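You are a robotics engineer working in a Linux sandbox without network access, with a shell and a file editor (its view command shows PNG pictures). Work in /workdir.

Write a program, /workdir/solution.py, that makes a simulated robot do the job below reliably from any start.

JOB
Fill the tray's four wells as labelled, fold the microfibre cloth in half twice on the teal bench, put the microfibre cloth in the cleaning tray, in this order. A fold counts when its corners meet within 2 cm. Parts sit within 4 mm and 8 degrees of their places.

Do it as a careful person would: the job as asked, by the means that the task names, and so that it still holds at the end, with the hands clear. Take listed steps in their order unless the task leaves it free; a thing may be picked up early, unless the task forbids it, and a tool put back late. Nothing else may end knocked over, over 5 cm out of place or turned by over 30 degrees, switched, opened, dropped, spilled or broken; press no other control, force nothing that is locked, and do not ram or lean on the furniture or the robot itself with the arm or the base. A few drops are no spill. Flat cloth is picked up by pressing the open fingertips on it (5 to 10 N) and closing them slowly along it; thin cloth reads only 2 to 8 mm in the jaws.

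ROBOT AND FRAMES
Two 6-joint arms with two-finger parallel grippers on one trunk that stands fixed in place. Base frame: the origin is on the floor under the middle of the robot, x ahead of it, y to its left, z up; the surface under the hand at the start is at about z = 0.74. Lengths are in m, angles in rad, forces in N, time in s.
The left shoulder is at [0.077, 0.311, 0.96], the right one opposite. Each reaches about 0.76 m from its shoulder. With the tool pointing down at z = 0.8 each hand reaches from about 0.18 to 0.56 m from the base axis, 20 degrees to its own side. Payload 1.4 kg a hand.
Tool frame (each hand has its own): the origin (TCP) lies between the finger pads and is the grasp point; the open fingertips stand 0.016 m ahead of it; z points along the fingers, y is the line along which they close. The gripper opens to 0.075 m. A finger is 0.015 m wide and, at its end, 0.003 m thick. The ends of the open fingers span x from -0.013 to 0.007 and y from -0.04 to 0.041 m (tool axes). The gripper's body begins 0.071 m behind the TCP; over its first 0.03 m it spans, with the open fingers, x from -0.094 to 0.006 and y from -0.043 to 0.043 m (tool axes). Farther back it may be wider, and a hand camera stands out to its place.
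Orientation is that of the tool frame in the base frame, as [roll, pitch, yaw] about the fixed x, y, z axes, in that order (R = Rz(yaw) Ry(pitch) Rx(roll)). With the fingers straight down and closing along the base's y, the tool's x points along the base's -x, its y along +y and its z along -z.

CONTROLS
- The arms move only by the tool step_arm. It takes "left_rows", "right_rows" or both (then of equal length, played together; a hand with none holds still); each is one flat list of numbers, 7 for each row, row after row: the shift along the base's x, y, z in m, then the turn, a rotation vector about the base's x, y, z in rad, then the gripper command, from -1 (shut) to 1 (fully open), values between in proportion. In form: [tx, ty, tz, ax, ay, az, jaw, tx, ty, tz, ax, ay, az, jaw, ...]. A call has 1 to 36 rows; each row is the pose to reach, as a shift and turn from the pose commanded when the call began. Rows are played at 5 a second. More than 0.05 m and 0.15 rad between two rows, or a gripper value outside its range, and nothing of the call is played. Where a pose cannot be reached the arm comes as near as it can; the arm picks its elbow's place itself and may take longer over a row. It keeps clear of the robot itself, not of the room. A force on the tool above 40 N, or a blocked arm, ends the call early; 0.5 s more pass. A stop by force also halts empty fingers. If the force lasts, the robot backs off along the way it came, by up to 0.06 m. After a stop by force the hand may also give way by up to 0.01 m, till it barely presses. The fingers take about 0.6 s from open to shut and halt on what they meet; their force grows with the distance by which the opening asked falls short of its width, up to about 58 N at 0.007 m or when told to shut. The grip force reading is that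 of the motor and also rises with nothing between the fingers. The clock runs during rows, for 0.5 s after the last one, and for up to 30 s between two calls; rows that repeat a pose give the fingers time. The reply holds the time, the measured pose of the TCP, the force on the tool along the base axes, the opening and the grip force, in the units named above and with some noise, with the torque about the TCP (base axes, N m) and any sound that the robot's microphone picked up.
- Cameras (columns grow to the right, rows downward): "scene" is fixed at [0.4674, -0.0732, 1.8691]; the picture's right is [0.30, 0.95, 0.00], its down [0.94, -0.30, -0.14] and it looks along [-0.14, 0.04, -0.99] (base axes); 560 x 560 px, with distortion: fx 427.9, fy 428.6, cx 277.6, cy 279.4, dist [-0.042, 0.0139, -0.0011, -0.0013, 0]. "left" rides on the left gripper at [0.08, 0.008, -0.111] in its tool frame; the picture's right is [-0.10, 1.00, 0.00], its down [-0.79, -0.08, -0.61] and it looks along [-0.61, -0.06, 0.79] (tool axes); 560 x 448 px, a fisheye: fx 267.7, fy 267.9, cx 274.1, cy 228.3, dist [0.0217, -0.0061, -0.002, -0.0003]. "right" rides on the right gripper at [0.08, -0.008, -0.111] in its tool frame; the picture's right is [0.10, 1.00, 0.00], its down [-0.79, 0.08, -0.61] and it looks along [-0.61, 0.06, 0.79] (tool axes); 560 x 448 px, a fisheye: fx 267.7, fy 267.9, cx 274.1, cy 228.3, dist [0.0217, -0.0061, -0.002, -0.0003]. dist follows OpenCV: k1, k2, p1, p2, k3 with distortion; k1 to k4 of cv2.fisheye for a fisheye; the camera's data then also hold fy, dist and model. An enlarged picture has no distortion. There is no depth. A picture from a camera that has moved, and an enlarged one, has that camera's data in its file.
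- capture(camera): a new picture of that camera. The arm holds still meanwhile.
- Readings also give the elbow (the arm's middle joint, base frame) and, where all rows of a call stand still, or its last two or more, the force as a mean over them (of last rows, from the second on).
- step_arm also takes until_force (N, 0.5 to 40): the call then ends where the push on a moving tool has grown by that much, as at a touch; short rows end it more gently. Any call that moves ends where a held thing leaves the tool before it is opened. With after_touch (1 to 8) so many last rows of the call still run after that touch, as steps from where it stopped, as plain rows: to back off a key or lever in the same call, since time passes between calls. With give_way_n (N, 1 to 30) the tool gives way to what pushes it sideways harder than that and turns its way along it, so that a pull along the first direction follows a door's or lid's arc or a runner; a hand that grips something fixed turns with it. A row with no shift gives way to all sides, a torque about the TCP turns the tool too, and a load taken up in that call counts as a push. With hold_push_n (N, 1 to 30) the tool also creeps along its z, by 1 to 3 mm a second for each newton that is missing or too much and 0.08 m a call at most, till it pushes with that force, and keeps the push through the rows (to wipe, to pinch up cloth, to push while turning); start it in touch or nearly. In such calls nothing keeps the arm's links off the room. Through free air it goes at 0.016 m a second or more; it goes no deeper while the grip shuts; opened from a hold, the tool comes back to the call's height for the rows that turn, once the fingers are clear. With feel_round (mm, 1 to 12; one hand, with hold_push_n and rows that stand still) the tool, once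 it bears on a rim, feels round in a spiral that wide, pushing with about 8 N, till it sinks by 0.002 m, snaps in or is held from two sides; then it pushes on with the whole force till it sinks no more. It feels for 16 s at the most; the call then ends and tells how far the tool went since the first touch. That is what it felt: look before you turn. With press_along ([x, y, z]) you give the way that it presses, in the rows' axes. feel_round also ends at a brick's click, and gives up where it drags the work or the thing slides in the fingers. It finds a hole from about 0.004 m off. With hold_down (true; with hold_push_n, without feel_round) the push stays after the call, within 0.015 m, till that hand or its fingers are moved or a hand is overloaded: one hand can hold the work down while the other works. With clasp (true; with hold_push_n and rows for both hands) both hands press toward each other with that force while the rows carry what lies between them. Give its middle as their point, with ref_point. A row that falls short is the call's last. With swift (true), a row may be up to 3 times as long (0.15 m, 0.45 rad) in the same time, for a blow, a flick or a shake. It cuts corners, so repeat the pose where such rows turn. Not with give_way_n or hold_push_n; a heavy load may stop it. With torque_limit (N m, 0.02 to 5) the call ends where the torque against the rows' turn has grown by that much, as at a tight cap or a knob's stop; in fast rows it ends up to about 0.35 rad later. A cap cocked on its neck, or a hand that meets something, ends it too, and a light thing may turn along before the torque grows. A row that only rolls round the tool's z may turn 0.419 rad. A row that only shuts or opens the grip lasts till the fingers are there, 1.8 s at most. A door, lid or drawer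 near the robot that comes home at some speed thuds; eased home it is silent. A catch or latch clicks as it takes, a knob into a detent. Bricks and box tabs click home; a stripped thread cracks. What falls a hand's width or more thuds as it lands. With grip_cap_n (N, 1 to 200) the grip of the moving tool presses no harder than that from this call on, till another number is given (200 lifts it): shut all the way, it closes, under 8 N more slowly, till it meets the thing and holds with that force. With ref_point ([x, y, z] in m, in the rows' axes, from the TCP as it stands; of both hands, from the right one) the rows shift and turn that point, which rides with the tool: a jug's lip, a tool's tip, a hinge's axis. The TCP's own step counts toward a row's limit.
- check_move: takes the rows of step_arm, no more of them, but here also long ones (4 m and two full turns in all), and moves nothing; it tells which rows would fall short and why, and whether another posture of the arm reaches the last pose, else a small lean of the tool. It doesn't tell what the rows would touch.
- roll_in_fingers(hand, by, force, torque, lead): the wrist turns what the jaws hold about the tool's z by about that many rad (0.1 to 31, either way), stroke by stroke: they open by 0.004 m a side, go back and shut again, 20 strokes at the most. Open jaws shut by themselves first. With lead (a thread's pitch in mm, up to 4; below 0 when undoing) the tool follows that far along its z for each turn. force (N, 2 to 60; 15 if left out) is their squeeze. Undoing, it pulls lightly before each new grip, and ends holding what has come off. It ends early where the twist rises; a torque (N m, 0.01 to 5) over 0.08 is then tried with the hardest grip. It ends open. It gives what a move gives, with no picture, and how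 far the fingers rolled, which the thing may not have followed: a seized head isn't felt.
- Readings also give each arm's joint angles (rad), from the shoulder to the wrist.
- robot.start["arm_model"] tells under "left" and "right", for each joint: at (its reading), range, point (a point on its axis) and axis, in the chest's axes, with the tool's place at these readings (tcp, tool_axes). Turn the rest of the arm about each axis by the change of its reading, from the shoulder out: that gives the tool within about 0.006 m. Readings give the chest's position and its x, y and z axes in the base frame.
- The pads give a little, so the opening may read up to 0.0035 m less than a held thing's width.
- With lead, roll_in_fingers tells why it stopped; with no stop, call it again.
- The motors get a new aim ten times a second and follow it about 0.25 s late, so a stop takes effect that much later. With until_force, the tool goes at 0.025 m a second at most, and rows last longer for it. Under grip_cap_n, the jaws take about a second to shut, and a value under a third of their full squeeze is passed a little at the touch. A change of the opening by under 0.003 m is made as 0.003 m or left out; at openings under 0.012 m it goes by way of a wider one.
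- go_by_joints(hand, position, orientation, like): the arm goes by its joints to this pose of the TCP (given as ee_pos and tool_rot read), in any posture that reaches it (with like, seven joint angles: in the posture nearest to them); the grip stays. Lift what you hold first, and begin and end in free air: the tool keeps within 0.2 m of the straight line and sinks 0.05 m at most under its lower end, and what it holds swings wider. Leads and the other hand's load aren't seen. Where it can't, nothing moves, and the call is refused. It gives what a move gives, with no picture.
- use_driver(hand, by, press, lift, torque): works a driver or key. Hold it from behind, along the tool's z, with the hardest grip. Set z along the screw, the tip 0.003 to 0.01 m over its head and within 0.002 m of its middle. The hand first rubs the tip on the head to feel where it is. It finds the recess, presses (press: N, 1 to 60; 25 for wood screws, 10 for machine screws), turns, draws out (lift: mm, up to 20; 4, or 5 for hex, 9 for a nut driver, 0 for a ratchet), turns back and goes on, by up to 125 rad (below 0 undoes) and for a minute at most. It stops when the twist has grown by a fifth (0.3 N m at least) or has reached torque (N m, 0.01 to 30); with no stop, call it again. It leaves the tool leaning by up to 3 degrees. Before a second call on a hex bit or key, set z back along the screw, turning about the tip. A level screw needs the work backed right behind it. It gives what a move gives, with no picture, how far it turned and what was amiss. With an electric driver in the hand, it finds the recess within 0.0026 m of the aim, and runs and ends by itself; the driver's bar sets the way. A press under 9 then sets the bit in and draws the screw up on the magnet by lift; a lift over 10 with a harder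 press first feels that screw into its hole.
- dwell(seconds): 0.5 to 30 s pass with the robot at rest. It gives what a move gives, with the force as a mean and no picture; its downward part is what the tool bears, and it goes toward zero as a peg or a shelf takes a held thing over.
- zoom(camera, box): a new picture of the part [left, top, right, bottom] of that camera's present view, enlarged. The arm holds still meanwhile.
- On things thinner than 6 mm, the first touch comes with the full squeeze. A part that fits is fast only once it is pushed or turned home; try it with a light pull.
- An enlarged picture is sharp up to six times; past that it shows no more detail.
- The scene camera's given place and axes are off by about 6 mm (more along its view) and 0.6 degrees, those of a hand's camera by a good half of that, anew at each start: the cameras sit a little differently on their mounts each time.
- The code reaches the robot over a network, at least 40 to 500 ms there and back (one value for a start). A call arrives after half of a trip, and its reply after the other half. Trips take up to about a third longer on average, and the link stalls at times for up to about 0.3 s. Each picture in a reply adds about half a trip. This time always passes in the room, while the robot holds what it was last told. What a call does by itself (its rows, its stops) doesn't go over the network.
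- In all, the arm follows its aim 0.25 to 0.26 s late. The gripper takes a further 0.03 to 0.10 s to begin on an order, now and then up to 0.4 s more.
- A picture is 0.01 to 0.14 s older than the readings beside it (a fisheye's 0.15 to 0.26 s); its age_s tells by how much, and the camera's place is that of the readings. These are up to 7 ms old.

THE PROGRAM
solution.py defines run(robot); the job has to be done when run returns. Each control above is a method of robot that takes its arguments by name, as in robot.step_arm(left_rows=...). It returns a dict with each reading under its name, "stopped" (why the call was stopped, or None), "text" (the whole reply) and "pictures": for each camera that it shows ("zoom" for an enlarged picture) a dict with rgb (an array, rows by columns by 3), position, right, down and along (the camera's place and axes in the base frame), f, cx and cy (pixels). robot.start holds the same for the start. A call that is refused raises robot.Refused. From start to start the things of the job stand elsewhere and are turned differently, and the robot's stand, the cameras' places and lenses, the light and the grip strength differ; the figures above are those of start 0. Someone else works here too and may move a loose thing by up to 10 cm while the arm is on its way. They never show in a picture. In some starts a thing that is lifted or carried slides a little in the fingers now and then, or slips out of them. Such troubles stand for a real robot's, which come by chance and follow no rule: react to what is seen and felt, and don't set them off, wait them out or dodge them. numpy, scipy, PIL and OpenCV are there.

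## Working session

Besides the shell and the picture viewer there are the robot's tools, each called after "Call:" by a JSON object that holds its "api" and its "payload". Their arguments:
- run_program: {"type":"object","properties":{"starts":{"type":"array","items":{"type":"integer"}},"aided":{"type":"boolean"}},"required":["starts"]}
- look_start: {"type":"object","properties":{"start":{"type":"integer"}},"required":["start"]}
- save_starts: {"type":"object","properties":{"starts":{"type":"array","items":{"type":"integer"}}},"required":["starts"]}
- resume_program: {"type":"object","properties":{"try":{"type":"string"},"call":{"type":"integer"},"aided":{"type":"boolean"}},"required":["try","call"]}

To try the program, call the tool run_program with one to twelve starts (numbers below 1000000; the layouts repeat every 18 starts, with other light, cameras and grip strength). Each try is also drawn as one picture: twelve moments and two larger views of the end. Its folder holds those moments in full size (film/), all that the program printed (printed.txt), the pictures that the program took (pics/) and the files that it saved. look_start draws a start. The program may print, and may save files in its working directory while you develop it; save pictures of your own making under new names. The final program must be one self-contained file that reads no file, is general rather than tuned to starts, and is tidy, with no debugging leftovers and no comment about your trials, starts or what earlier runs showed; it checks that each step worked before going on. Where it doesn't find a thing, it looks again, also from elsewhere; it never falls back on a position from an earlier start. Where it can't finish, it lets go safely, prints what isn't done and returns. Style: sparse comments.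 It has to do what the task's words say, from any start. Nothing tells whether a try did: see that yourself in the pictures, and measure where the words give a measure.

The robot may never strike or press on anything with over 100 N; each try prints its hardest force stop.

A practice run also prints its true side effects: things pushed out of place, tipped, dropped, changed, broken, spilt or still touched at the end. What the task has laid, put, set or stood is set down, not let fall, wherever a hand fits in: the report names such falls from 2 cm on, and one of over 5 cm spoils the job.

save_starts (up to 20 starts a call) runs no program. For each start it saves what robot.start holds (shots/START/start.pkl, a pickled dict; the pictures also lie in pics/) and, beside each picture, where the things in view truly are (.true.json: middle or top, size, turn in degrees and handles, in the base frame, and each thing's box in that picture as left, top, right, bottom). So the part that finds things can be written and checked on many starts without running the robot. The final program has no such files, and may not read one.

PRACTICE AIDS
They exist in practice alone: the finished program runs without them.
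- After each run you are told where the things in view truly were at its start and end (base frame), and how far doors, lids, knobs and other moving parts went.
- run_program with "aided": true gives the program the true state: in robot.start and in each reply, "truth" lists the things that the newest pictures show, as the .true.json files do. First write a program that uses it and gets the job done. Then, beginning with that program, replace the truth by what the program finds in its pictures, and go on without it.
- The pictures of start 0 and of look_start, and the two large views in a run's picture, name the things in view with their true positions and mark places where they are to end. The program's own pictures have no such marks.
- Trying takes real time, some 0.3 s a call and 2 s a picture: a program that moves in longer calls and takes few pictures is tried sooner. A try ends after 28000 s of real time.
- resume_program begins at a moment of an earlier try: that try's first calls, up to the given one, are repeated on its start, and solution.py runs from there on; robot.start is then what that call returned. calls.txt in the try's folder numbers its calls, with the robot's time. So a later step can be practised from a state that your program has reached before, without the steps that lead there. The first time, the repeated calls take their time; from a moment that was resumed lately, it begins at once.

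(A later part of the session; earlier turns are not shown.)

```bash
cd /workdir; cat src/10_base.py src/20_cam.py
```

```text
"""Fill the tray's wells, fold the cloth twice and lay it in the tray.

The scene camera maps the specks in the bench top. The hand cameras find themselves
on that map, which gives each arm's joint errors; all moves are planned in true poses.
"""
import re

import cv2
import numpy as np
from scipy import ndimage
from scipy.optimize import least_squares
from scipy.spatial import cKDTree
from scipy.spatial.transform import Rotation

BENCH = 0.74
UP = np.array([0.0, 0.0, 1.0])
DOWN = np.diag([-1.0, 1.0, -1.0])
OPEN = 0.075
TIP = 0.016
JOINTS = [0, 1, 3, 4, 5, 6]


class Trouble(Exception):
    """A step that did not work."""


class OutOfReach(Trouble):
    """A move that the arm cannot make."""


# ---------------------------------------------------------------- geometry

def rot(v):
    return cv2.Rodrigues(np.asarray(v, float))[0]


def rotvec(R):
    return Rotation.from_matrix(R).as_rotvec()


def nearest_rotation(M):
    u, _, v = np.linalg.svd(np.asarray(M, float))
    return u @ v


def norm(v):
    return np.linalg.norm(v, axis=-1)


def unit(v):
    v = np.asarray(v, float)
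    return v / (norm(v)[..., None] + 1e-12)


def wrap(a):
    return (a + np.pi) % (2 * np.pi) - np.pi


def heading(a):
    return np.array([np.cos(a), np.sin(a), 0.0])


def bearing(v):
    return np.arctan2(v[1], v[0])


def at(p, z):
    return np.array([p[0], p[1], z])


def tool(yaw, tilt=0.0):
    """Fingers down, leaning by tilt toward the heading yaw, closing across it."""
    return rot([0, 0, yaw]) @ rot([0, -tilt, 0]) @ DOWN


def yaw_tilt(R):
    yaw = bearing(np.cross(R[:, 1], UP))
    return yaw, np.arctan2(R[:, 2] @ heading(yaw), -R[2, 2])


def skew(v):
    return np.cross(np.eye(3), np.asarray(v)[..., None, :])


def line(a, b, step=0.025, turn=0.1, rows=1):
    """Poses (position, rotation, opening) from after a up to b."""
    w = rotvec(b[1] @ a[1].T)
    n = int(max(rows, np.ceil(norm(b[0] - a[0]) / step), np.ceil(norm(w) / turn)))
    return [(a[0] + (b[0] - a[0]) * s, rot(w * s) @ a[1], a[2] + (b[2] - a[2]) * s)
            for s in np.arange(1, n + 1) / n]


def route(poses, **pace):
    return [p for a, b in zip(poses, poses[1:]) for p in line(a, b, **pace)]


class Chain:
    """Kinematics of one arm."""

    def __init__(self, model, chest):
        self.q0 = np.array(model['at'])[JOINTS]
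        self.limits = np.array(model['range'])[JOINTS]
        self.points = np.array(model['point'])[JOINTS] + chest
        self.axes = unit(np.array(model['axis'])[JOINTS])
        self.p0 = np.array(model['tcp']) + chest
        self.R0 = nearest_rotation(np.array(model['tool_axes']).T)

    def frames(self, q):
        R, t, points, axes = np.eye(3), np.zeros(3), [], []
        for point, axis, angle in zip(self.points, self.axes, q - self.q0):
            points.append(R @ point + t)
            axes.append(R @ axis)
            R = R @ rot(axis * angle)
            t = points[-1] - R @ point
        return R @ self.p0 + t, R @ self.R0, np.array(points), np.array(axes)

    def pose(self, q):
        return self.frames(q)[:2]

    def solve(self, p, R, q):
        """Joint angles for a pose, and how far they miss it."""
        for _ in range(30):
            now, turned, points, axes = self.frames(q)
            miss = np.r_[p - now, 0.2 * rotvec(R @ turned.T)]
            if np.abs(miss).max() < 3e-5:
                break
            J = np.vstack([np.cross(axes, now - points).T, 0.2 * axes.T])
            step = np.linalg.solve(J.T @ J + 1e-5 * np.eye(6), J.T @ miss)
            q = q + step * min(1.0, 0.4 / np.abs(step).max())
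            q[2] = max(q[2], 0.3)
        return q, norm(miss)

    def load(self, q):
        """Rough gravity torque on each joint."""
        p, _, points, axes = self.frames(q)
        centres = [points[0], (points[1] + points[2]) / 2, (points[2] + points[3]) / 2,
                   points[4], points[5], 0.7 * points[5] + 0.3 * p]
        masses = np.array([0.0, 1.2, 0.9, 0.4, 0.35, 0.7])
        levers = np.triu(np.ones((6, 6)))[..., None] * (np.array(centres) - points[:, None])
        return (axes * np.cross(masses @ levers, -9.8 * UP)).sum(1)


# ---------------------------------------------------------------- cameras

class View:
    """A picture with its camera."""

    def __init__(self, picture):
        self.rgb = picture['rgb']
        self.p = np.array(picture['position'], float)
        self.R = nearest_rotation(np.array([picture[k] for k in ('right', 'down', 'along')]).T)
        self.f = np.array([picture['f'], picture.get('fy', picture['f'])])
        self.c = np.array([picture['cx'], picture['cy']])
        self.model = picture.get('model')
        self.k = np.array(picture.get('dist', []), float)
        self.hand = None

    def _distort(self, x):
        if self.model != 'radial':
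            return x
        k, a, b = self.k, x[..., :1], x[..., 1:]
        r = np.minimum(a * a + b * b, 2.0)
        tangent = [2 * k[2] * a * b + k[3] * (r + 2 * a * a), 2 * k[3] * a * b + k[2] * (r + 2 * b * b)]
        return x * (1 + k[0] * r + k[1] * r ** 2 + k[4] * r ** 3) + np.concatenate(tangent, -1)

    def _fisheye(self, t):
        return 1 + sum(k * t ** (2 * i + 2) for i, k in enumerate(self.k))

    def project(self, points):
        X = (np.asarray(points, float) - self.p) @ self.R
        if self.model == 'fisheye':
            t = np.minimum(np.arctan2(norm(X[..., :2]), X[..., 2]), 1.6)[..., None]
            x = unit(X[..., :2]) * t * self._fisheye(t)
        else:
            x = self._distort(X[..., :2] / np.maximum(X[..., 2:], 1e-3))
        return x * self.f + self.c

    def rays(self, pixels):
        """Directions in the camera's axes."""
        d = (np.asarray(pixels, float) - self.c) / self.f
        if self.model == 'fisheye':
            t = r = norm(d)[..., None]
            for _ in range(6):
                t = r / self._fisheye(t)
            return np.concatenate([unit(d) * np.sin(t), np.cos(t)], -1)
        x = d
        for _ in range(6):
            x = x + d - self._distort(x)
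        return unit(np.concatenate([x, np.ones_like(x[..., :1])], -1))

    def ground(self, pixels, z=BENCH):
        d = self.rays(pixels) @ self.R.T
        return self.p + d * (z - self.p[2]) / np.minimum(d[..., 2:], -1e-3)

    def inside(self, pixels, margin=0):
        size = np.array(self.rgb.shape[1::-1])
        ok = ((pixels >= margin) & (pixels <= size - 1 - margin)).all(-1)
        return ok & (norm(pixels - self.c) < 285 - margin) if self.model == 'fisheye' else ok

    def box(self, points, margin=4):
        """A square zoom box round some points."""
        px = self.project(points).reshape(-1, 2)
        size = np.array(self.rgb.shape[1::-1]) - 1
        half = np.clip(np.ptp(px, axis=0).max() / 2 + margin, 35, size.min() / 2)
        mid = np.clip((px.min(0) + px.max(0)) / 2, half, size - half)
        return [int(v) for v in np.r_[mid - half, mid + half]]


def sample(image, pixels):
    flat = np.asarray(pixels, np.float32).reshape(-1, 2)
    padded = np.zeros((-(-len(flat) // 1000) * 1000, 2), np.float32)
    padded[:len(flat)] = flat
    out = cv2.remap(image, padded.reshape(-1, 1000, 2), None, cv2.INTER_LINEAR, borderMode=cv2.BORDER_REPLICATE)
    return out.reshape(len(padded), -1)[:len(flat)].reshape(np.shape(pixels)[:-1] + image.shape[2:])


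def channels(rgb, blur=3):
    return np.moveaxis(cv2.medianBlur(rgb, blur).astype(np.float32) + 2, -1, 0)


def teal(rgb):
    r, g, b = channels(rgb, 5)
    return (r < 0.82 * g) & (b > 0.75 * g) & (b < 1.4 * g) & (g > 40)


def specks(rgb, least):
    """Light and dark specks in the bench top: pixels and signed strengths."""
    bench = ndimage.binary_closing(teal(rgb), iterations=2).astype(np.uint8)
    bench = cv2.erode(bench, np.ones((11, 11), np.uint8), borderValue=0) > 0
    if bench.sum() < 500:
        return np.zeros((0, 2)), np.zeros(0)
    grey = np.log(rgb.astype(np.float32) @ np.float32([0.3, 0.4, 0.3]) + 8)
    d = cv2.GaussianBlur(grey, (0, 0), 1.1) - cv2.GaussianBlur(grey, (0, 0), 2.2)
    d /= 1.48 * np.median(np.abs(d[bench])) + 1e-6
    size = np.abs(d)
    y, x = np.nonzero(bench & (size > least) & (size >= cv2.dilate(size, np.ones((7, 7), np.uint8))))
    xx = d[y, x + 1] + d[y, x - 1] - 2 * d[y, x]
    yy = d[y + 1, x] + d[y - 1, x] - 2 * d[y, x]
    xy = (d[y + 1, x + 1] + d[y - 1, x - 1] - d[y + 1, x - 1] - d[y - 1, x + 1]) / 4
    round_ = xx * yy - xy ** 2 > 0.13 * (xx + yy) ** 2
    x, y, xx, yy = x[round_], y[round_], xx[round_], yy[round_]
    return np.c_[x - (d[y, x + 1] - d[y, x - 1]) / (2 * xx), y - (d[y + 1, x] - d[y - 1, x]) / (2 * yy)], d[y, x]


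def bench_hits(p, R, rays, pivot):
    """Where rays meet the bench, and how that follows a shift and a turn about pivot."""
    w = rays @ R.T
    fall = np.minimum(w[:, 2], -0.05)
    reach = (BENCH - p[2]) / fall
    hits = p + w * reach[:, None]
    A = np.tile(np.eye(3)[:2], (len(w), 1, 1))
    A[:, :, 2] = -w[:, :2] / fall[:, None]
    return hits[:, :2], np.concatenate([A, -A @ skew(hits - pivot)], 2), reach


def moved(p, R, x, pivot):
    return pivot + x[:3] + rot(x[3:]) @ (p - pivot), rot(x[3:]) @ R


class SpeckMap:
    """The bench's specks as the scene camera sees them."""

    def __init__(self, view):
        self.p, self.R = view.p, view.R
        self.rays, self.signs = np.zeros((0, 3)), np.zeros(0)
        self.place(self.p, self.R)

    def place(self, p, R):
        self.p, self.R = p, R
        self.xy, self.J, _ = bench_hits(p, R, self.rays, p)
        self.tree = cKDTree(np.c_[self.xy, self.signs])

    def add(self, view):
        pixels, strength = specks(view.rgb, 4.5)
        rays, signs = view.rays(pixels), np.sign(strength)
        new = self.tree.query(np.c_[bench_hits(self.p, self.R, rays, self.p)[0], signs])[0] > 0.002
        self.rays, self.signs = np.vstack([self.rays, rays[new]]), np.r_[self.signs, signs[new]]
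        self.place(self.p, self.R)

    def _search(self, hits, J, noise, signs, prior, beam=120):
        """Beam search over the pairings of specks, with a Kalman update for each."""
        X, P, score = np.zeros((1, 6)), prior[None], np.zeros(1)
        for hit, Ji, N, sign in zip(hits, J, noise, signs):
            guess = hit + X @ Ji.T
            PJ = P @ Ji.T
            S = Ji @ PJ + 2 * N
            W = np.linalg.inv(S)
            k = 24 if len(X) < beam else 6
            e = self.xy[self.tree.query(np.c_[guess, np.full(len(X), sign)], k)[1]] - guess[:, None]
            gain = np.log(6.4e-5) - 0.5 * (np.log(np.linalg.det(S))[:, None] + np.einsum('bki,bij,bkj->bk', e, W, e))
            gain = (np.c_[gain, np.full(len(X), np.log(0.4))] + score[:, None]).ravel()
            best = np.argsort(-gain)[:beam]
            b, c = np.divmod(best, k + 1)
            K = (PJ @ W)[b] * (c < k)[:, None, None]
            X = X[b] + np.einsum('bij,bj->bi', K, e[b, np.minimum(c, k - 1)])
            P, score = P[b] - K @ PJ[b].transpose(0, 2, 1), gain[best]
        return X[0], P[0], score[0]

    def locate(self, view, pivot, shift, turn):
        """The camera's true pose, its information, and how it follows the scene camera's pose."""
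        pixels, strength = specks(view.rgb, 3.8)
        if len(pixels) < 6 or len(self.xy) < 100:
            return None
        rays, signs = view.rays(pixels), np.sign(strength)
        hits, J, reach = bench_hits(view.p, view.R, rays, pivot)
        usable = (reach < 0.5) & (np.abs(J[:, :, 2]).max(1) < 3) & (self.tree.query(np.c_[hits, signs])[0] < 0.04)
        keep = [i for i in np.argsort(-np.minimum(np.abs(strength), 9) / np.sqrt(reach)) if usable[i]]
        if len(keep) < 6:
            return None
        rays, signs, hits, J, reach = rays[keep], signs[keep], hits[keep], J[keep], reach[keep]
        noise = J[:, :, :3] @ J[:, :, :3].transpose(0, 2, 1) * (reach[:, None, None] * 0.0026) ** 2
        noise += np.eye(2) * 0.0004 ** 2
        prior = np.diag(np.repeat([shift, turn], 3) ** 2)
        x, C, score = self._search(hits[:45], J[:45], noise[:45], signs[:45], prior)
        if score < (25 if turn > 0.02 else 12):
            return None
        guess = hits + J @ x
        for _ in range(5):
            match = self.tree.query(np.c_[guess, signs])[1]
            e = self.xy[match] - guess
            good = np.einsum('ni,nij,nj->n', e, np.linalg.inv(noise + J @ C @ J.transpose(0, 2, 1)), e) < 8
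            p, R = moved(view.p, view.R, x, pivot)
            hits, J, _ = bench_hits(p, R, rays, pivot + x[:3])
            JW = J[good].transpose(0, 2, 1) @ np.linalg.inv(noise[good])
            info = (JW @ J[good]).sum(0)
            C = np.linalg.inv(info + np.linalg.inv(prior))
            dx = C @ (np.einsum('nij,nj->i', JW, (self.xy[match] - hits)[good]) - np.linalg.solve(prior, x))
            x = np.r_[x[:3] + dx[:3], rotvec(rot(dx[3:]) @ rot(x[3:]))]
            guess = hits + J @ dx
        if good.sum() < 8:
            return None
        return moved(view.p, view.R, x, pivot), C, C @ (JW @ self.J[match[good]]).sum(0)
```

```bash
cd /workdir; cat src/30_arm.py
```

```text
# ---------------------------------------------------------------- arms

# An arm's errors: joint offsets, sag under load and backlash, the camera's seat, and the
# tool's shift in the middle of its work space, where the readings are nearly right.
ERROR_MEAN = np.r_[0, -0.005, 0, 0, 0, 0, 0, 0.0007, 0, 0.0073, 0.007, 0,
                   -0.003, -0.0017, -0.0004, -0.0008, -0.003, -0.0018, np.zeros(9)]
ERROR_SPREAD = np.r_[0.008, 0.01, 0.01, 0.065, 0.05, 0.06, 1e-5, 0.0005, 0.0007, 0.003, 0.005, 0.003,
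                     np.full(6, 0.001), np.full(3, 0.0006), np.full(3, 0.005), np.full(3, 0.0012)]
SCENE_SPREAD = np.array([0.006, 0.006, 0.012, 0.01, 0.01, 0.01])
WOBBLE = np.diag(np.repeat([0.0006, 0.0025], 3) ** 2)
FRICTION = np.array([0.008, 0.024, 0.021, 0.021, 0.019, 0.015])
JERK = np.array([0.001, 0.0015, 0.004, 0.001, 0.001, 0.001])
STIFFNESS = np.array([80.0, 80.0, 80.0, 10.0, 10.0, 10.0])
FINGER_APEX = np.array([0.0058, 0.0395, 0.0160])


class Arm:
    def __init__(self, name, start):
        self.name, self.side = name, 1 if name == 'left' else -1
        self.chain = Chain(start['arm_model'][name], np.array(start['chest position']))
        self.shoulder = self.chain.points[0]
        self.read(start)
        middle = self.chain.solve(np.array([0.4, 0.3 * self.side, 0.85]), DOWN, self.q)[0]
        self.middle = middle, np.array([np.ones(6), self.chain.load(middle), np.zeros(6)])
        self.fixes = []
        self.adopt(ERROR_MEAN)
        self.aim, self.jaw = self.q.copy(), self.opening
        self.friction, self.droop = FRICTION, np.zeros(6)
        self.plain = View(start['pictures'][name])
        p, R = self.chain.pose(self.q)
        self.mount = R.T @ (self.plain.p - p), R.T @ self.plain.R

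    def read(self, reply):
        p = np.array(reply[self.name + '_ee_pos'])
        R = Rotation.from_euler('xyz', reply[self.name + '_tool_rot']).as_matrix()
        q = np.array(reply[self.name + '_joint angles'])[JOINTS]
        exact, miss = self.chain.solve(p, R, q)
        self.q = exact if miss < 1e-3 and np.abs(exact - q).max() < 0.01 else q
        self.opening = reply[self.name + '_opening']
        self.grip = reply[self.name + '_grasp_force']
        self.force = np.array(reply[self.name + '_ft_force'])

    def adopt(self, errors):
        self.errors, self.shift = errors, np.zeros(3)
        p, _, self.middle_gradient = self.model(*self.middle)
        self.shift = self.chain.pose(self.middle[0])[0] - p + errors[24:]

    def edge(self):
        """Where each joint stands in its friction's dead band, from -1 to 1."""
        return np.clip((self.aim - self.q - self.droop) / self.friction, -1, 1)

    def terms(self):
        return np.array([np.ones(6), self.chain.load(self.q), self.edge()])

    def model(self, q, terms):
        """The tool's true pose at these readings, and its gradient by the joints' errors."""
        p, R, points, axes = self.chain.frames(q + (terms * self.errors[:18].reshape(3, 6)).sum(0))
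        J = np.vstack([np.cross(axes, p - points).T, axes.T])
        return p + self.shift, R, np.hstack([J * term for term in terms])

    def pose(self):
        return self.model(self.q, self.terms())[:2]

    def state(self):
        return (*self.pose(), self.jaw)

    def camera(self, p, R):
        return p + R @ (self.mount[0] + self.errors[18:21]), R @ rot(self.errors[21:24]) @ self.mount[1]

    def view_from(self, p, R):
        self.plain.p, self.plain.R = self.camera(p, R)
        return self.plain

    def joints(self, p, R, near=None):
        """Readings at which the tool truly has this pose, or None."""
        if near is None:
            swing = self.side * -bearing(p - self.shoulder)
            roll = wrap(yaw_tilt(R)[0] - bearing(p - self.shoulder))
            near = np.array([swing, 0.8, 1.2, 1.0, 1.57, self.side * roll])
        q, miss = self.chain.solve(p - self.shift, R, near + self.errors[:6])
        q = q - self.errors[:6] - self.errors[6:12] * self.chain.load(q)
        room = np.minimum(q - self.chain.limits[:, 0], self.chain.limits[:, 1] - q)
        return q if miss < 5e-4 and room.min() > 0.02 and q[2] > 0.38 else None

    def misfit(self, fix):
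        """How far a camera fix lies from the error model, and the model's gradient."""
        p, R, J = self.model(fix['q'], fix['terms'])
        J[:3] -= self.middle_gradient[:3]
        cp, cR = self.camera(p, R)
        turn = fix['pose'][1] @ cR.T
        miss = np.r_[fix['pose'][0] + turn @ (p - cp) - p, rotvec(turn)]
        seat = np.block([[R, skew(cp - p) @ R], [np.zeros((3, 3)), R]])
        return miss, np.hstack([J, seat, np.eye(6)[:, :3]])

    def strain(self, force):
        """The lead of the joints that makes the tool push with this force."""
        p, _, points, axes = self.chain.frames(self.q)
        return np.cross(axes, p - points) @ force / STIFFNESS

    def aims(self, path):
        """Joint aims for a path: each joint is led by its friction."""
        q, way, out = self.q, self.edge(), []
        for p, R, jaw in path:
            target = self.joints(p, R, q)
            if target is None:
                raise OutOfReach(f'the {self.name} hand cannot reach {np.round(p, 2)}')
            step = target - q
            way = np.where(np.abs(step) > 0.0015, np.sign(step), way)
            aim = target + self.droop + way * (self.friction - self.errors[12:18])
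            out.append((np.clip(aim, self.chain.limits[:, 0] + 0.002, self.chain.limits[:, 1] - 0.002), jaw))
            q = target
        return out

    def nudge(self, p, R):
        """The aim for a small correction, by the joints that make it most surely."""
        now, turned, J = self.model(self.q, self.terms())
        weights = np.array([1.0, 1.0, 0.5, 0.05, 0.05, 0.05])
        miss, J = np.r_[p - now, rotvec(R @ turned.T)] * weights, J[:, :6] * weights[:, None]
        edge, options = self.edge(), []
        for chosen in np.ndindex(2, 2, 2, 2, 2, 2):
            moving, step = np.array(chosen, bool), np.zeros(6)
            A = J[:, moving]
            step[moving] = np.linalg.solve(A.T @ A + 1e-4 * np.eye(A.shape[1]), A.T @ miss)
            doubt = moving * norm(J.T) * (JERK + 0.03 * self.friction * (1 - edge * np.sign(step)))
            options.append((norm(np.r_[miss - J @ step, doubt]), step))
        step = min(options, key=lambda option: option[0])[1]
        slack = np.sign(step) - edge * (step != 0)
        return self.aim + step + slack * (0.95 * self.friction - self.errors[12:18])


def finger_shift(view, mount):
    """Shift and roll of the camera's seat that put the open fingertips where they are seen."""
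    p, R = mount
    centre = FINGER_APEX * [1, 0, 1]
    across = np.array([0.0, 1.0, 0.0])
    sight = unit((centre - p) * [1, 0, 1])
    back = np.cross(across, sight)
    back *= -np.sign(back[2])
    view.p, view.R = p, R
    span, found = np.arange(-0.012, 0.012, 0.0001), []
    grey = cv2.GaussianBlur(view.rgb.astype(np.float32).mean(2), (0, 0), 0.6)
    for side in (-1, 1):
        grid = centre + (side * FINGER_APEX[1] + span)[None, :, None] * across + span[:, None, None] * back
        patch = sample(grey, view.project(grid))
        dark, light = np.percentile(patch[-30:], 10), np.median(patch[:120])
        labels = ndimage.label(patch < (dark + light) / 2)[0]
        finger = labels == np.bincount(labels[-1], minlength=2)[1:].argmax() + 1
        rows = np.nonzero(finger.sum(1) >= 10)[0]
        if light < 1.5 * dark + 8 or len(rows) < 50 or rows[0] < 30:
            return None
        y, x = np.nonzero(finger[rows[0]:rows[0] + 30])
        if not 700 < len(x) < 1500:
            return None
        found.append([side * FINGER_APEX[1] + span[0] + 0.0001 * x.mean(), span[0] + 0.0001 * (rows[0] + y.mean())])
    (y0, h0), (y1, h1) = found
    scale = 2 * FINGER_APEX[1] / (y1 - y0)
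    seen = centre + (y0 + y1) / 2 * across + ((h0 + h1) / 2 - 0.0017) * back
    roll = rot(np.cross(unit((y1 - y0) * across + (h1 - h0) * back), across))
    return np.r_[centre - scale * roll @ (seen - p) - p, rotvec(roll)]


class Rig:
    """The robot, moved and read in true poses."""

    def __init__(self, robot):
        self.robot = robot
        self.left, self.right = self.arms = [Arm(name, robot.start) for name in ('left', 'right')]
        self.scene = View(robot.start['pictures']['scene'])
        self.map = SpeckMap(self.scene)
        self.calibrated = False

    @staticmethod
    def _steps(aims):
        """Rows of joint aims, split until each is short enough for the robot."""
        def split(a, b):
            for arm in aims:
                (p0, R0), (p1, R1) = arm.chain.pose(a[arm][0]), arm.chain.pose(b[arm][0])
                if norm(p1 - p0) > 0.047 or norm(rotvec(R1 @ R0.T)) > 0.143:
                    middle = {arm: ((a[arm][0] + b[arm][0]) / 2, b[arm][1]) for arm in aims}
                    return split(a, middle) + split(middle, b)
            return [b]

        steps = [{arm: (arm.aim, arm.jaw) for arm in aims}]
        for i in range(max(len(a) for a in aims.values())):
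            steps += split(steps[-1], {arm: a[min(i, len(a) - 1)] for arm, a in aims.items()})
        return steps[1:]

    @staticmethod
    def _rows(steps):
        rows = {}
        for arm in steps[0]:
            p0, R0 = arm.chain.pose(arm.aim)
            poses = [(*arm.chain.pose(step[arm][0]), step[arm][1]) for step in steps]
            rows[arm.name + '_rows'] = [float(v) for p, R, jaw in poses for v in
                                        (*(p - p0), *rotvec(R @ R0.T), np.clip(2 * jaw / OPEN - 1, -1, 1))]
        return rows

    def send(self, aims, free=True, **options):
        """Play joint aims; returns why the robot stopped, if it did."""
        steps = self._steps(aims)
        for chunk in np.array_split(np.array(steps), -(-len(steps) // 36)):
            reply = self.robot.step_arm(**self._rows(chunk), **options)
            stop = reply['stopped']
            short = dict(re.findall(r'(left|right) hand out of reach[^:]*: rows? (\d+)', reply['text']))
            for arm in self.arms:
                before = arm.q
                arm.read(reply)
                if arm in aims and short and not stop:
                    arm.aim, arm.jaw = chunk[min(map(int, short.values())) - 1][arm]
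                    if arm.name in short:
                        arm.aim = arm.q + arm.droop + np.clip(arm.aim - arm.q - arm.droop, -arm.friction, arm.friction)
                elif arm in aims:
                    self._track(arm, before, [step[arm] for step in chunk], stop, free and not options)
                elif stop and 'measured one' in stop and f'{arm.name} hand' in stop:
                    arm.aim = arm.q.copy()
            if stop or short:
                return stop or 'out of reach'
        return None

    @staticmethod
    def _track(arm, before, steps, stop, free):
        """Keep account of the commanded joints and of how far the arm droops below them."""
        start, (arm.aim, arm.jaw) = arm.aim, steps[-1]
        if stop and "row's line" in stop:
            here = arm.chain.pose(arm.q)[0]
            ends = [start] + [step[0] for step in steps]
            dense = [a + (b - a) * s for a, b in zip(ends, ends[1:]) for s in np.linspace(0, 1, 10)]
            arm.aim = min(dense, key=lambda q: norm(arm.chain.pose(q)[0] - here))
        elif stop:
            arm.aim = arm.q.copy()
        elif free:
            lag = arm.aim - arm.q - arm.droop
            last_step = steps[-1][0] - ([start] + [s[0] for s in steps if np.any(s[0] != steps[-1][0])])[-1]
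            led = (np.abs(arm.q - before) > 0.003) & (lag * last_step > 0) & (np.abs(lag) > 0.4 * arm.friction)
            arm.droop += np.where(led | (np.abs(lag) > arm.friction), 0.7 * (lag - np.sign(lag) * arm.friction), 0)
        if stop:
            arm.jaw = arm.opening if steps[-1][1] > arm.opening else max(steps[-1][1], 0.0)

    def play(self, paths, rest=1, **options):
        aims = {}
        for arm, path in paths.items():
            before = path[-2] if len(path) > 1 else arm.state()
            ease = [line(before, path[-1], 1, 1, 10)[i] for i in (5, 8, 9)]
            far = norm(path[-1][0] - before[0]) > 0.008 or norm(rotvec(path[-1][1] @ before[1].T)) > 0.03
            aims[arm] = arm.aims(path[:-1] + ease if far else path)
        count = max(len(a) for a in aims.values()) + rest
        return self.send({arm: a + a[-1:] * (count - len(a)) for arm, a in aims.items()}, **options)

    def move(self, arm, p=None, R=None, jaw=None, step=0.025, **options):
        now = arm.state()
        goal = [a if b is None else b for a, b in zip(now, (p, R, jaw))]
        return self.play({arm: line(now, goal, step)}, **options)

    def settle(self, goals, within=0.0007, tries=5):
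        """Nudge hands onto their poses."""
        for _ in range(tries):
            off = {arm: goal for arm, goal in goals.items() if norm((arm.pose()[0] - goal[0]) * [1, 1, 0.4]) > within
                   or norm(rotvec(goal[1] @ arm.pose()[1].T)) > 0.02 + 5 * within}
            if not off:
                return
            self.send({arm: [(arm.nudge(*goal[:2]), arm.jaw)] * 2 for arm, goal in off.items()})

    def feel_friction(self):
        """Rock all joints to find how far each lags its aim."""
        lags = []
        for way in (1, -1):
            self.send({arm: [(arm.aim + way * (2 * arm.friction + 0.04 * s), arm.jaw) for s in (0, 0.5, 0.8, 0.95, 1, 1)]
                       for arm in self.arms}, free=False)
            lags.append([arm.aim - arm.q for arm in self.arms])
        for arm, ahead, back in zip(self.arms, *lags):
            arm.friction, arm.droop = np.clip((ahead - back) / 2, 0.5 * FRICTION, 2 * FRICTION), (ahead + back) / 2

    def swing(self, goals):
        """Go by the joints through free air."""
        aims = {}
        for arm, (p, R, jaw) in goals.items():
            q = arm.joints(p, R)
            if q is None:
                raise OutOfReach(f'the {arm.name} hand cannot reach {np.round(p, 2)}')
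            q = q + arm.droop + np.sign(q - arm.q) * arm.friction
            n = max(2, int(np.abs(q - arm.aim).max() / 0.085) + 2)
            shares = np.sin(np.linspace(0, np.pi / 2, n + 1)[1:]) * 0.5 + np.arange(1, n + 1) / n * 0.5
            aims[arm] = [(arm.aim + (q - arm.aim) * s, jaw) for s in (*shares, 1, 1)]
        return self.send(aims)

    def grip(self, jaws, rows=3, rest=2, **options):
        return self.send({arm: [(arm.aim, arm.jaw + (jaw - arm.jaw) * min(1, k / rows)) for k in range(1, rows + rest + 1)]
                          for arm, jaw in jaws.items()}, **options)

    def overhead(self, points=None):
        """The scene camera's picture, or the part of it round some points."""
        if points is None:
            view = View(self.robot.capture(camera='scene')['pictures']['scene'])
        else:
            view = View(self.robot.zoom(camera='scene', box=self.scene.box(points))['pictures']['zoom'])
        view.p, view.R = self.map.p, self.map.R
        return view

    def look(self, arm, points=None, learn=True):
        """A hand camera's picture, whole (which can also refine the arm's model) or round some points."""
        if points is None:
            view = View(self.robot.capture(camera=arm.name)['pictures'][arm.name])
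        else:
            box = arm.view_from(*arm.pose()).box(points)
            view = View(self.robot.zoom(camera=arm.name, box=box)['pictures']['zoom'])
        view.p, view.R = arm.camera(*arm.pose())
        if points is None and learn:
            spread = (0.004, 0.015) if len(arm.fixes) > 2 else (0.006, 0.06)
            found = self.map.locate(view, arm.pose()[0], *spread)
            if found:
                arm.fixes.append(dict(q=arm.q, terms=arm.terms(), pose=found[0], C=found[1], follows=found[2],
                                      pivot=arm.pose()[0]))
                del arm.fixes[14:-30]
                self.fit([arm])
                view.p, view.R = arm.camera(*arm.pose())
        view.hand = (*arm.pose(), arm.opening)
        return view

    def fit(self, arms):
        """Fit the arms' errors to their fixes; until calibrated, the scene camera's pose too."""
        size = len(ERROR_MEAN)
        spread = np.r_[np.tile(ERROR_SPREAD, len(arms)), SCENE_SPREAD * (1e-4 if self.calibrated else 1)]
        scene = np.zeros(6)
        for _ in range(2 if self.calibrated else 4):
            H = np.diag(spread ** -2.0)
            g = -H @ np.concatenate([arm.errors - ERROR_MEAN for arm in arms] + [scene])
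            for i, arm in enumerate(arms):
                for fix in arm.fixes:
                    miss, J = arm.misfit(fix)
                    miss = miss + fix['follows'] @ scene
                    A = np.zeros((6, len(spread)))
                    A[:, i * size:(i + 1) * size], A[:, -6:] = J, -fix['follows']
                    W = np.linalg.inv(fix['C'] + WOBBLE)
                    if self.calibrated:
                        W /= max(1.0, miss @ W @ miss / 15)
                    H, g = H + A.T @ W @ A, g + A.T @ W @ miss
            step = np.linalg.solve(H, g)
            for i, arm in enumerate(arms):
                arm.adopt(arm.errors + step[i * size:(i + 1) * size])
            scene = scene + step[-6:]
        return scene

    def park(self, *arms):
        self.rise(*arms)
        self.swing({arm: (np.array([0.13, 0.57 * arm.side, 1.0]), tool(1.2 * arm.side, 0.3), arm.jaw) for arm in arms})

    def rise(self, *arms, height=0.93):
        """Lift hands straight up, drawing in and leaning out as far as the reach needs."""
        paths = {}
        for arm in arms:
            path = [arm.state()]
            while path[-1][0][2] < height - 0.005:
                p, R, jaw = path[-1]
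                out = unit(at(p - arm.shoulder, 0))
                ways = [(p + 0.02 * UP - pull * out, rot(lean * np.cross(out, UP)) @ R, jaw)
                        for pull, lean in ((0, 0), (0, 0.04), (0.01, 0.06), (0.025, 0.08), (-0.01, -0.06))]
                way = next((w for w in ways if arm.joints(w[0], w[1]) is not None), None)
                if way is None:
                    break
                path.append(way)
            if len(path) > 1:
                paths[arm] = path[1:]
        if paths:
            self.play(paths, rest=0)

    def survey(self):
        """Add the bench's specks within reach to the map."""
        self.scene = whole = self.overhead()
        bench = teal(whole.rgb)
        half = 0.21 * whole.f[0] / (whole.p[2] - BENCH)
        pixels = np.argwhere(bench)[::37, ::-1]
        places = whole.ground(pixels)
        pixels = pixels[(places[:, 0] < 0.9) & (np.abs(places[:, 1]) < 0.58)]
        total = len(pixels)
        while len(pixels) > 0.04 * total:
            centres = np.clip(pixels[::7], half, np.array(bench.shape[::-1]) - 1 - half)
            covered = np.abs(pixels[None] - centres[:, None]).max(2) < half - 2
            best = covered.sum(1).argmax()
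            if not covered[best].any():
                break
            box = [int(v) for v in np.r_[centres[best] - half, centres[best] + half]]
            self.map.add(View(self.robot.zoom(camera='scene', box=box)['pictures']['zoom']))
            pixels = pixels[~covered[best]]

    def calibrate(self):
        """Find the arms' joint errors, the cameras' seats and the scene camera's true pose."""
        self.park(*self.arms)
        self.survey()
        seats = {arm: [] for arm in self.arms}
        stations = [(0.40, 0.33, 0.93, -0.5, 0.25), (0.55, 0.27, 0.92, 0.1, 0.55), (0.47, 0.15, 0.91, 0.5, 0.35),
                    (0.44, 0.17, 0.90, -0.9, 0.15), (0.34, 0.19, 0.91, 0.0, 0.05), (0.50, 0.20, 0.90, -0.2, 0.35),
                    (0.48, 0.28, 0.91, -0.7, 0.35), (0.38, 0.22, 0.92, 0.3, 0.2)]
        for n, (x, y, z, yaw, tilt) in enumerate(stations):
            if n >= 5 and all(len(arm.fixes) >= 4 and len(seats[arm]) >= 2 for arm in self.arms):
                break
            self.swing({arm: (np.array([x, y * arm.side, z]), tool(yaw * arm.side, tilt), OPEN) for arm in self.arms})
            if n == 0:
                self.feel_friction()
            for arm in self.arms:
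                self.look(arm)
                if len(seats[arm]) < 3:
                    p, R = arm.pose()
                    seat = finger_shift(self.look(arm, p + np.array([[0, 0.052, TIP], [0, -0.052, TIP]]) @ R.T), arm.mount)
                    if seat is not None:
                        seats[arm].append(seat)
        for arm in self.arms:
            if len(arm.fixes) < 3:
                raise Trouble(f'the {arm.name} camera does not find the bench')
            if seats[arm]:
                seat = np.median(seats[arm], axis=0)
                arm.mount = arm.mount[0] + seat[:3], rot(seat[3:]) @ arm.mount[1]
        scene = self.fit(self.arms)
        self.map.place(*moved(self.map.p, self.map.R, scene, self.map.p))
        self.scene.p, self.scene.R = self.map.p, self.map.R
        for arm in self.arms:
            for fix in arm.fixes:
                fix['pose'] = moved(*fix['pose'], fix['follows'] @ scene, fix['pivot'])
        self.calibrated = True
```

```bash
cd /workdir; cat src/60_sheet.py src/70_fold.py harness.py
```

```text
# ---------------------------------------------------------------- seeing the cloth

def yellow(rgb):
    r, g, b = channels(rgb)
    return (b < 0.7 * g) & (g > 0.66 * r) & (g < 1.04 * r) & (r > 35)


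def cloth_mask(view):
    mask = ndimage.binary_opening(yellow(view.rgb))
    labels, count = ndimage.label(mask)
    if not count:
        return mask
    return ndimage.binary_fill_holes(labels == np.bincount(labels.ravel())[1:].argmax() + 1)


def outline(view, z=BENCH + 0.001):
    """The cloth's outline on the bench, counter-clockwise, or None."""
    mask = cloth_mask(view)
    if mask.sum() < 200:
        return None
    fine = cv2.resize(cv2.GaussianBlur(mask.astype(np.float32), (0, 0), 0.6), None, fx=2, fy=2) > 0.4
    contour = max(cv2.findContours(fine.astype(np.uint8), cv2.RETR_EXTERNAL, cv2.CHAIN_APPROX_NONE)[0], key=len)
    points = view.ground(contour[:, 0] / 2 - 0.25, z)
    return points if cv2.contourArea(points[:, :2].astype(np.float32), True) > 0 else points[::-1]


def sharp_corner(points, outward):
    """The outline's corner that sticks out farthest in a direction."""
    i = np.argmax(points @ outward)
    ring = np.roll(points, -i, 0)
    lines = []
    for side in (ring[:len(ring) // 2], ring[:len(ring) // 2:-1]):
        reach = np.maximum.accumulate(norm(side - ring[0]))
        near = side[(reach > 0.003) & (reach < 0.016), :2]
        if len(near) < 5:
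            return ring[0]
        lines.append((near.mean(0), np.linalg.svd(near - near.mean(0), full_matrices=False)[2][0]))
    (a, u), (b, v) = lines
    M = np.array([u, -v]).T
    if abs(np.linalg.det(M)) < 0.5:
        return ring[0]
    corner = at(a + u * np.linalg.solve(M, b - a)[0], ring[0, 2])
    return corner if norm(corner - ring[0]) < 0.005 else ring[0]


def quad(points, ahead=0.0):
    """Corners near left, near right, far right and far left, as seen along the heading ahead."""
    turn = np.radians(cv2.minAreaRect(points[:, :2].astype(np.float32) * 1000)[2])
    turn = ahead + wrap(4 * (turn - ahead)) / 4
    return np.array([sharp_corner(points, heading(turn + k * np.pi / 4)) for k in (3, 5, 7, 1)])


# ---------------------------------------------------------------- handling the cloth

LAYER = 0.0013


def left_of(ahead):
    return heading(ahead + np.pi / 2)


def toe(R):
    """From the TCP to the fingertips' lowest point."""
    return R @ [np.clip(0.0015 - 0.08 * R[2, 0], -0.004, 0.007), 0.0, 0.0155]


def bear_down(rig, poses, force, rest=2):
    """Bring hands down onto poses and push there; returns the aims that do so."""
    aims = {}
    for arm, (p, R) in poses.items():
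        steps = arm.aims(line(arm.state(), (p, R, arm.jaw), 0.006))
        (last, jaw), push = steps[-1], arm.strain(-force * UP)
        aims[arm] = steps + [(last + push * min(1, k / 3), jaw) for k in range(1, 4 + rest)]
    rig.send(aims, free=False)
    return {arm: steps[-1][0] for arm, steps in aims.items()}


def land(rig, spots, jaw, force):
    """Press the fingertips on spots, given with the hands' rotations."""
    poses = {arm: (spot - toe(R), R) for arm, (spot, R) in spots.items()}
    rig.play({arm: route([arm.state(), (p + 0.03 * UP, R, jaw)]) + line((p + 0.03 * UP, R, jaw), (p + 0.007 * UP, R, jaw), 0.008)
              for arm, (p, R) in poses.items()})
    rig.settle({arm: (p + 0.006 * UP, R) for arm, (p, R) in poses.items()}, 0.0015, 2)
    return bear_down(rig, poses, force)


def gather(rig, aims, rows=10):
    """Close the fingers slowly while they push; a stop drops the push, so it is put back."""
    for _ in range(4):
        stop = rig.send({arm: [(aim, arm.opening)] + [(aim, arm.opening * max(0, 1 - k / rows)) for k in range(1, rows + 4)]
                         for arm, aim in aims.items()}, free=False)
        if not stop:
            return
        rows = 4


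class Grip:
    """Hands on one edge of the cloth, moved as one."""

    def __init__(self, rig, arms, ahead):
        self.rig = rig
        poses = {arm: arm.pose() for arm in arms}
        middle = np.mean([p + toe(R) for p, R in poses.values()], axis=0)
        back = rot(-ahead * UP)
        self.seats = {arm: (back @ (p - middle), back @ R) for arm, (p, R) in poses.items()}
        self.station = np.r_[middle, ahead, 0.0]

    def poses(self, station):
        """A station is the fingertips' middle, the cloth's heading and the fingers' lean along it."""
        turn = rot(station[3] * UP) @ rot([0, -station[4], 0])
        return {arm: (station[:3] + turn @ p, turn @ R) for arm, (p, R) in self.seats.items()}

    def reaches(self, station):
        return all(arm.joints(p + 0.006 * unit(p - arm.shoulder), R) is not None
                   for arm, (p, R) in self.poses(station).items())

    def carry(self, stations, step=0.02, rest=1):
        """Go through stations, leaning more where the reach needs it."""
        rows = [self.station]
        for goal in stations:
            change = goal - rows[-1]
            count = int(max(norm(change[:3]) / step, np.abs(change[3:]).max() / 0.07)) + 1
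            rows += list(rows[-1] + change * np.arange(1, count + 1)[:, None] / count)
        rows = np.array(rows[1:])
        for row in rows:
            while not self.reaches(row) and row[4] < 1.1:
                row[4] += 0.05
        apart = np.abs(np.arange(len(rows))[:, None] - np.arange(len(rows)))
        rows[:, 4] = (rows[:, 4] - 0.07 * apart).max(1)
        stop = self.rig.play({arm: [(*self.poses(row)[arm], arm.jaw) for row in rows] for arm in self.seats}, rest)
        self.station = rows[-1]
        return stop
import pickle, numpy as np, time, traceback, os, glob
np.set_printoptions(precision=4,suppress=True,linewidth=200)
def say(*a):
    with open('dev.txt','a') as f: print(*a,file=f)
class Spy:
    def __init__(s,r): s.r=r; s.start=r.start; s.Refused=r.Refused; s.n=0; s.truth={}; s.t=0; s.keep(r.start)
    def keep(s,x):
        for t in x.get('truth',[]) or []: s.truth[t['name']]=t
        s.t=x.get('t',s.t)
    def __getattr__(s,name):
        if name.startswith('__'): raise AttributeError(name)
        f=getattr(s.r,name)
        def g(**k):
            x=f(**k); s.n+=1; s.keep(x); s.last=x
            extra=[l for l in x['text'].split('\n') if not l.startswith(('t:','left_','right_','chest','left joints','right joints','taken','every row')) and 'times;' not in l and not l.startswith('stops so far')]
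            if extra: say(f'   [{s.n} {name} t={s.t}]',extra)
            return x
        return g
def checkpoint(obj,rig,tag):
    r=rig.robot; rig.robot=None
    pickle.dump(obj,open(f'cp_{tag}.pkl','wb')); rig.robot=r
    say('CHECKPOINT',tag,'call',r.n,'t',r.t)
def restore(robot,path):
    obj=pickle.load(open('/workdir/runs/'+path,'rb')); rig=getattr(obj,'rig',obj); rig.robot=Spy(robot)
    import core
    for a in rig.arms: a.__dict__.setdefault('friction',core.FRICTION)
    return obj
def save(view,name):
    import cv2
    cv2.imwrite(name+'.png',view.rgb[...,::-1])
def st(arm,tag=''):
    from core import yaw_tilt
    p,R=arm.pose()
    say(f'{tag} {arm.name[0]} p',p,'yt',np.round(np.degrees(yaw_tilt(R)),1),'roll %.1f'%np.degrees(R[2,1]),'F',arm.force,'open %.1f g %.1f'%(arm.opening*1e3,arm.grip),'lag',np.round((arm.aim-arm.q)*1e3))
def corners(rig): return np.array(rig.robot.truth['microfibre cloth']['own_corners'])
```

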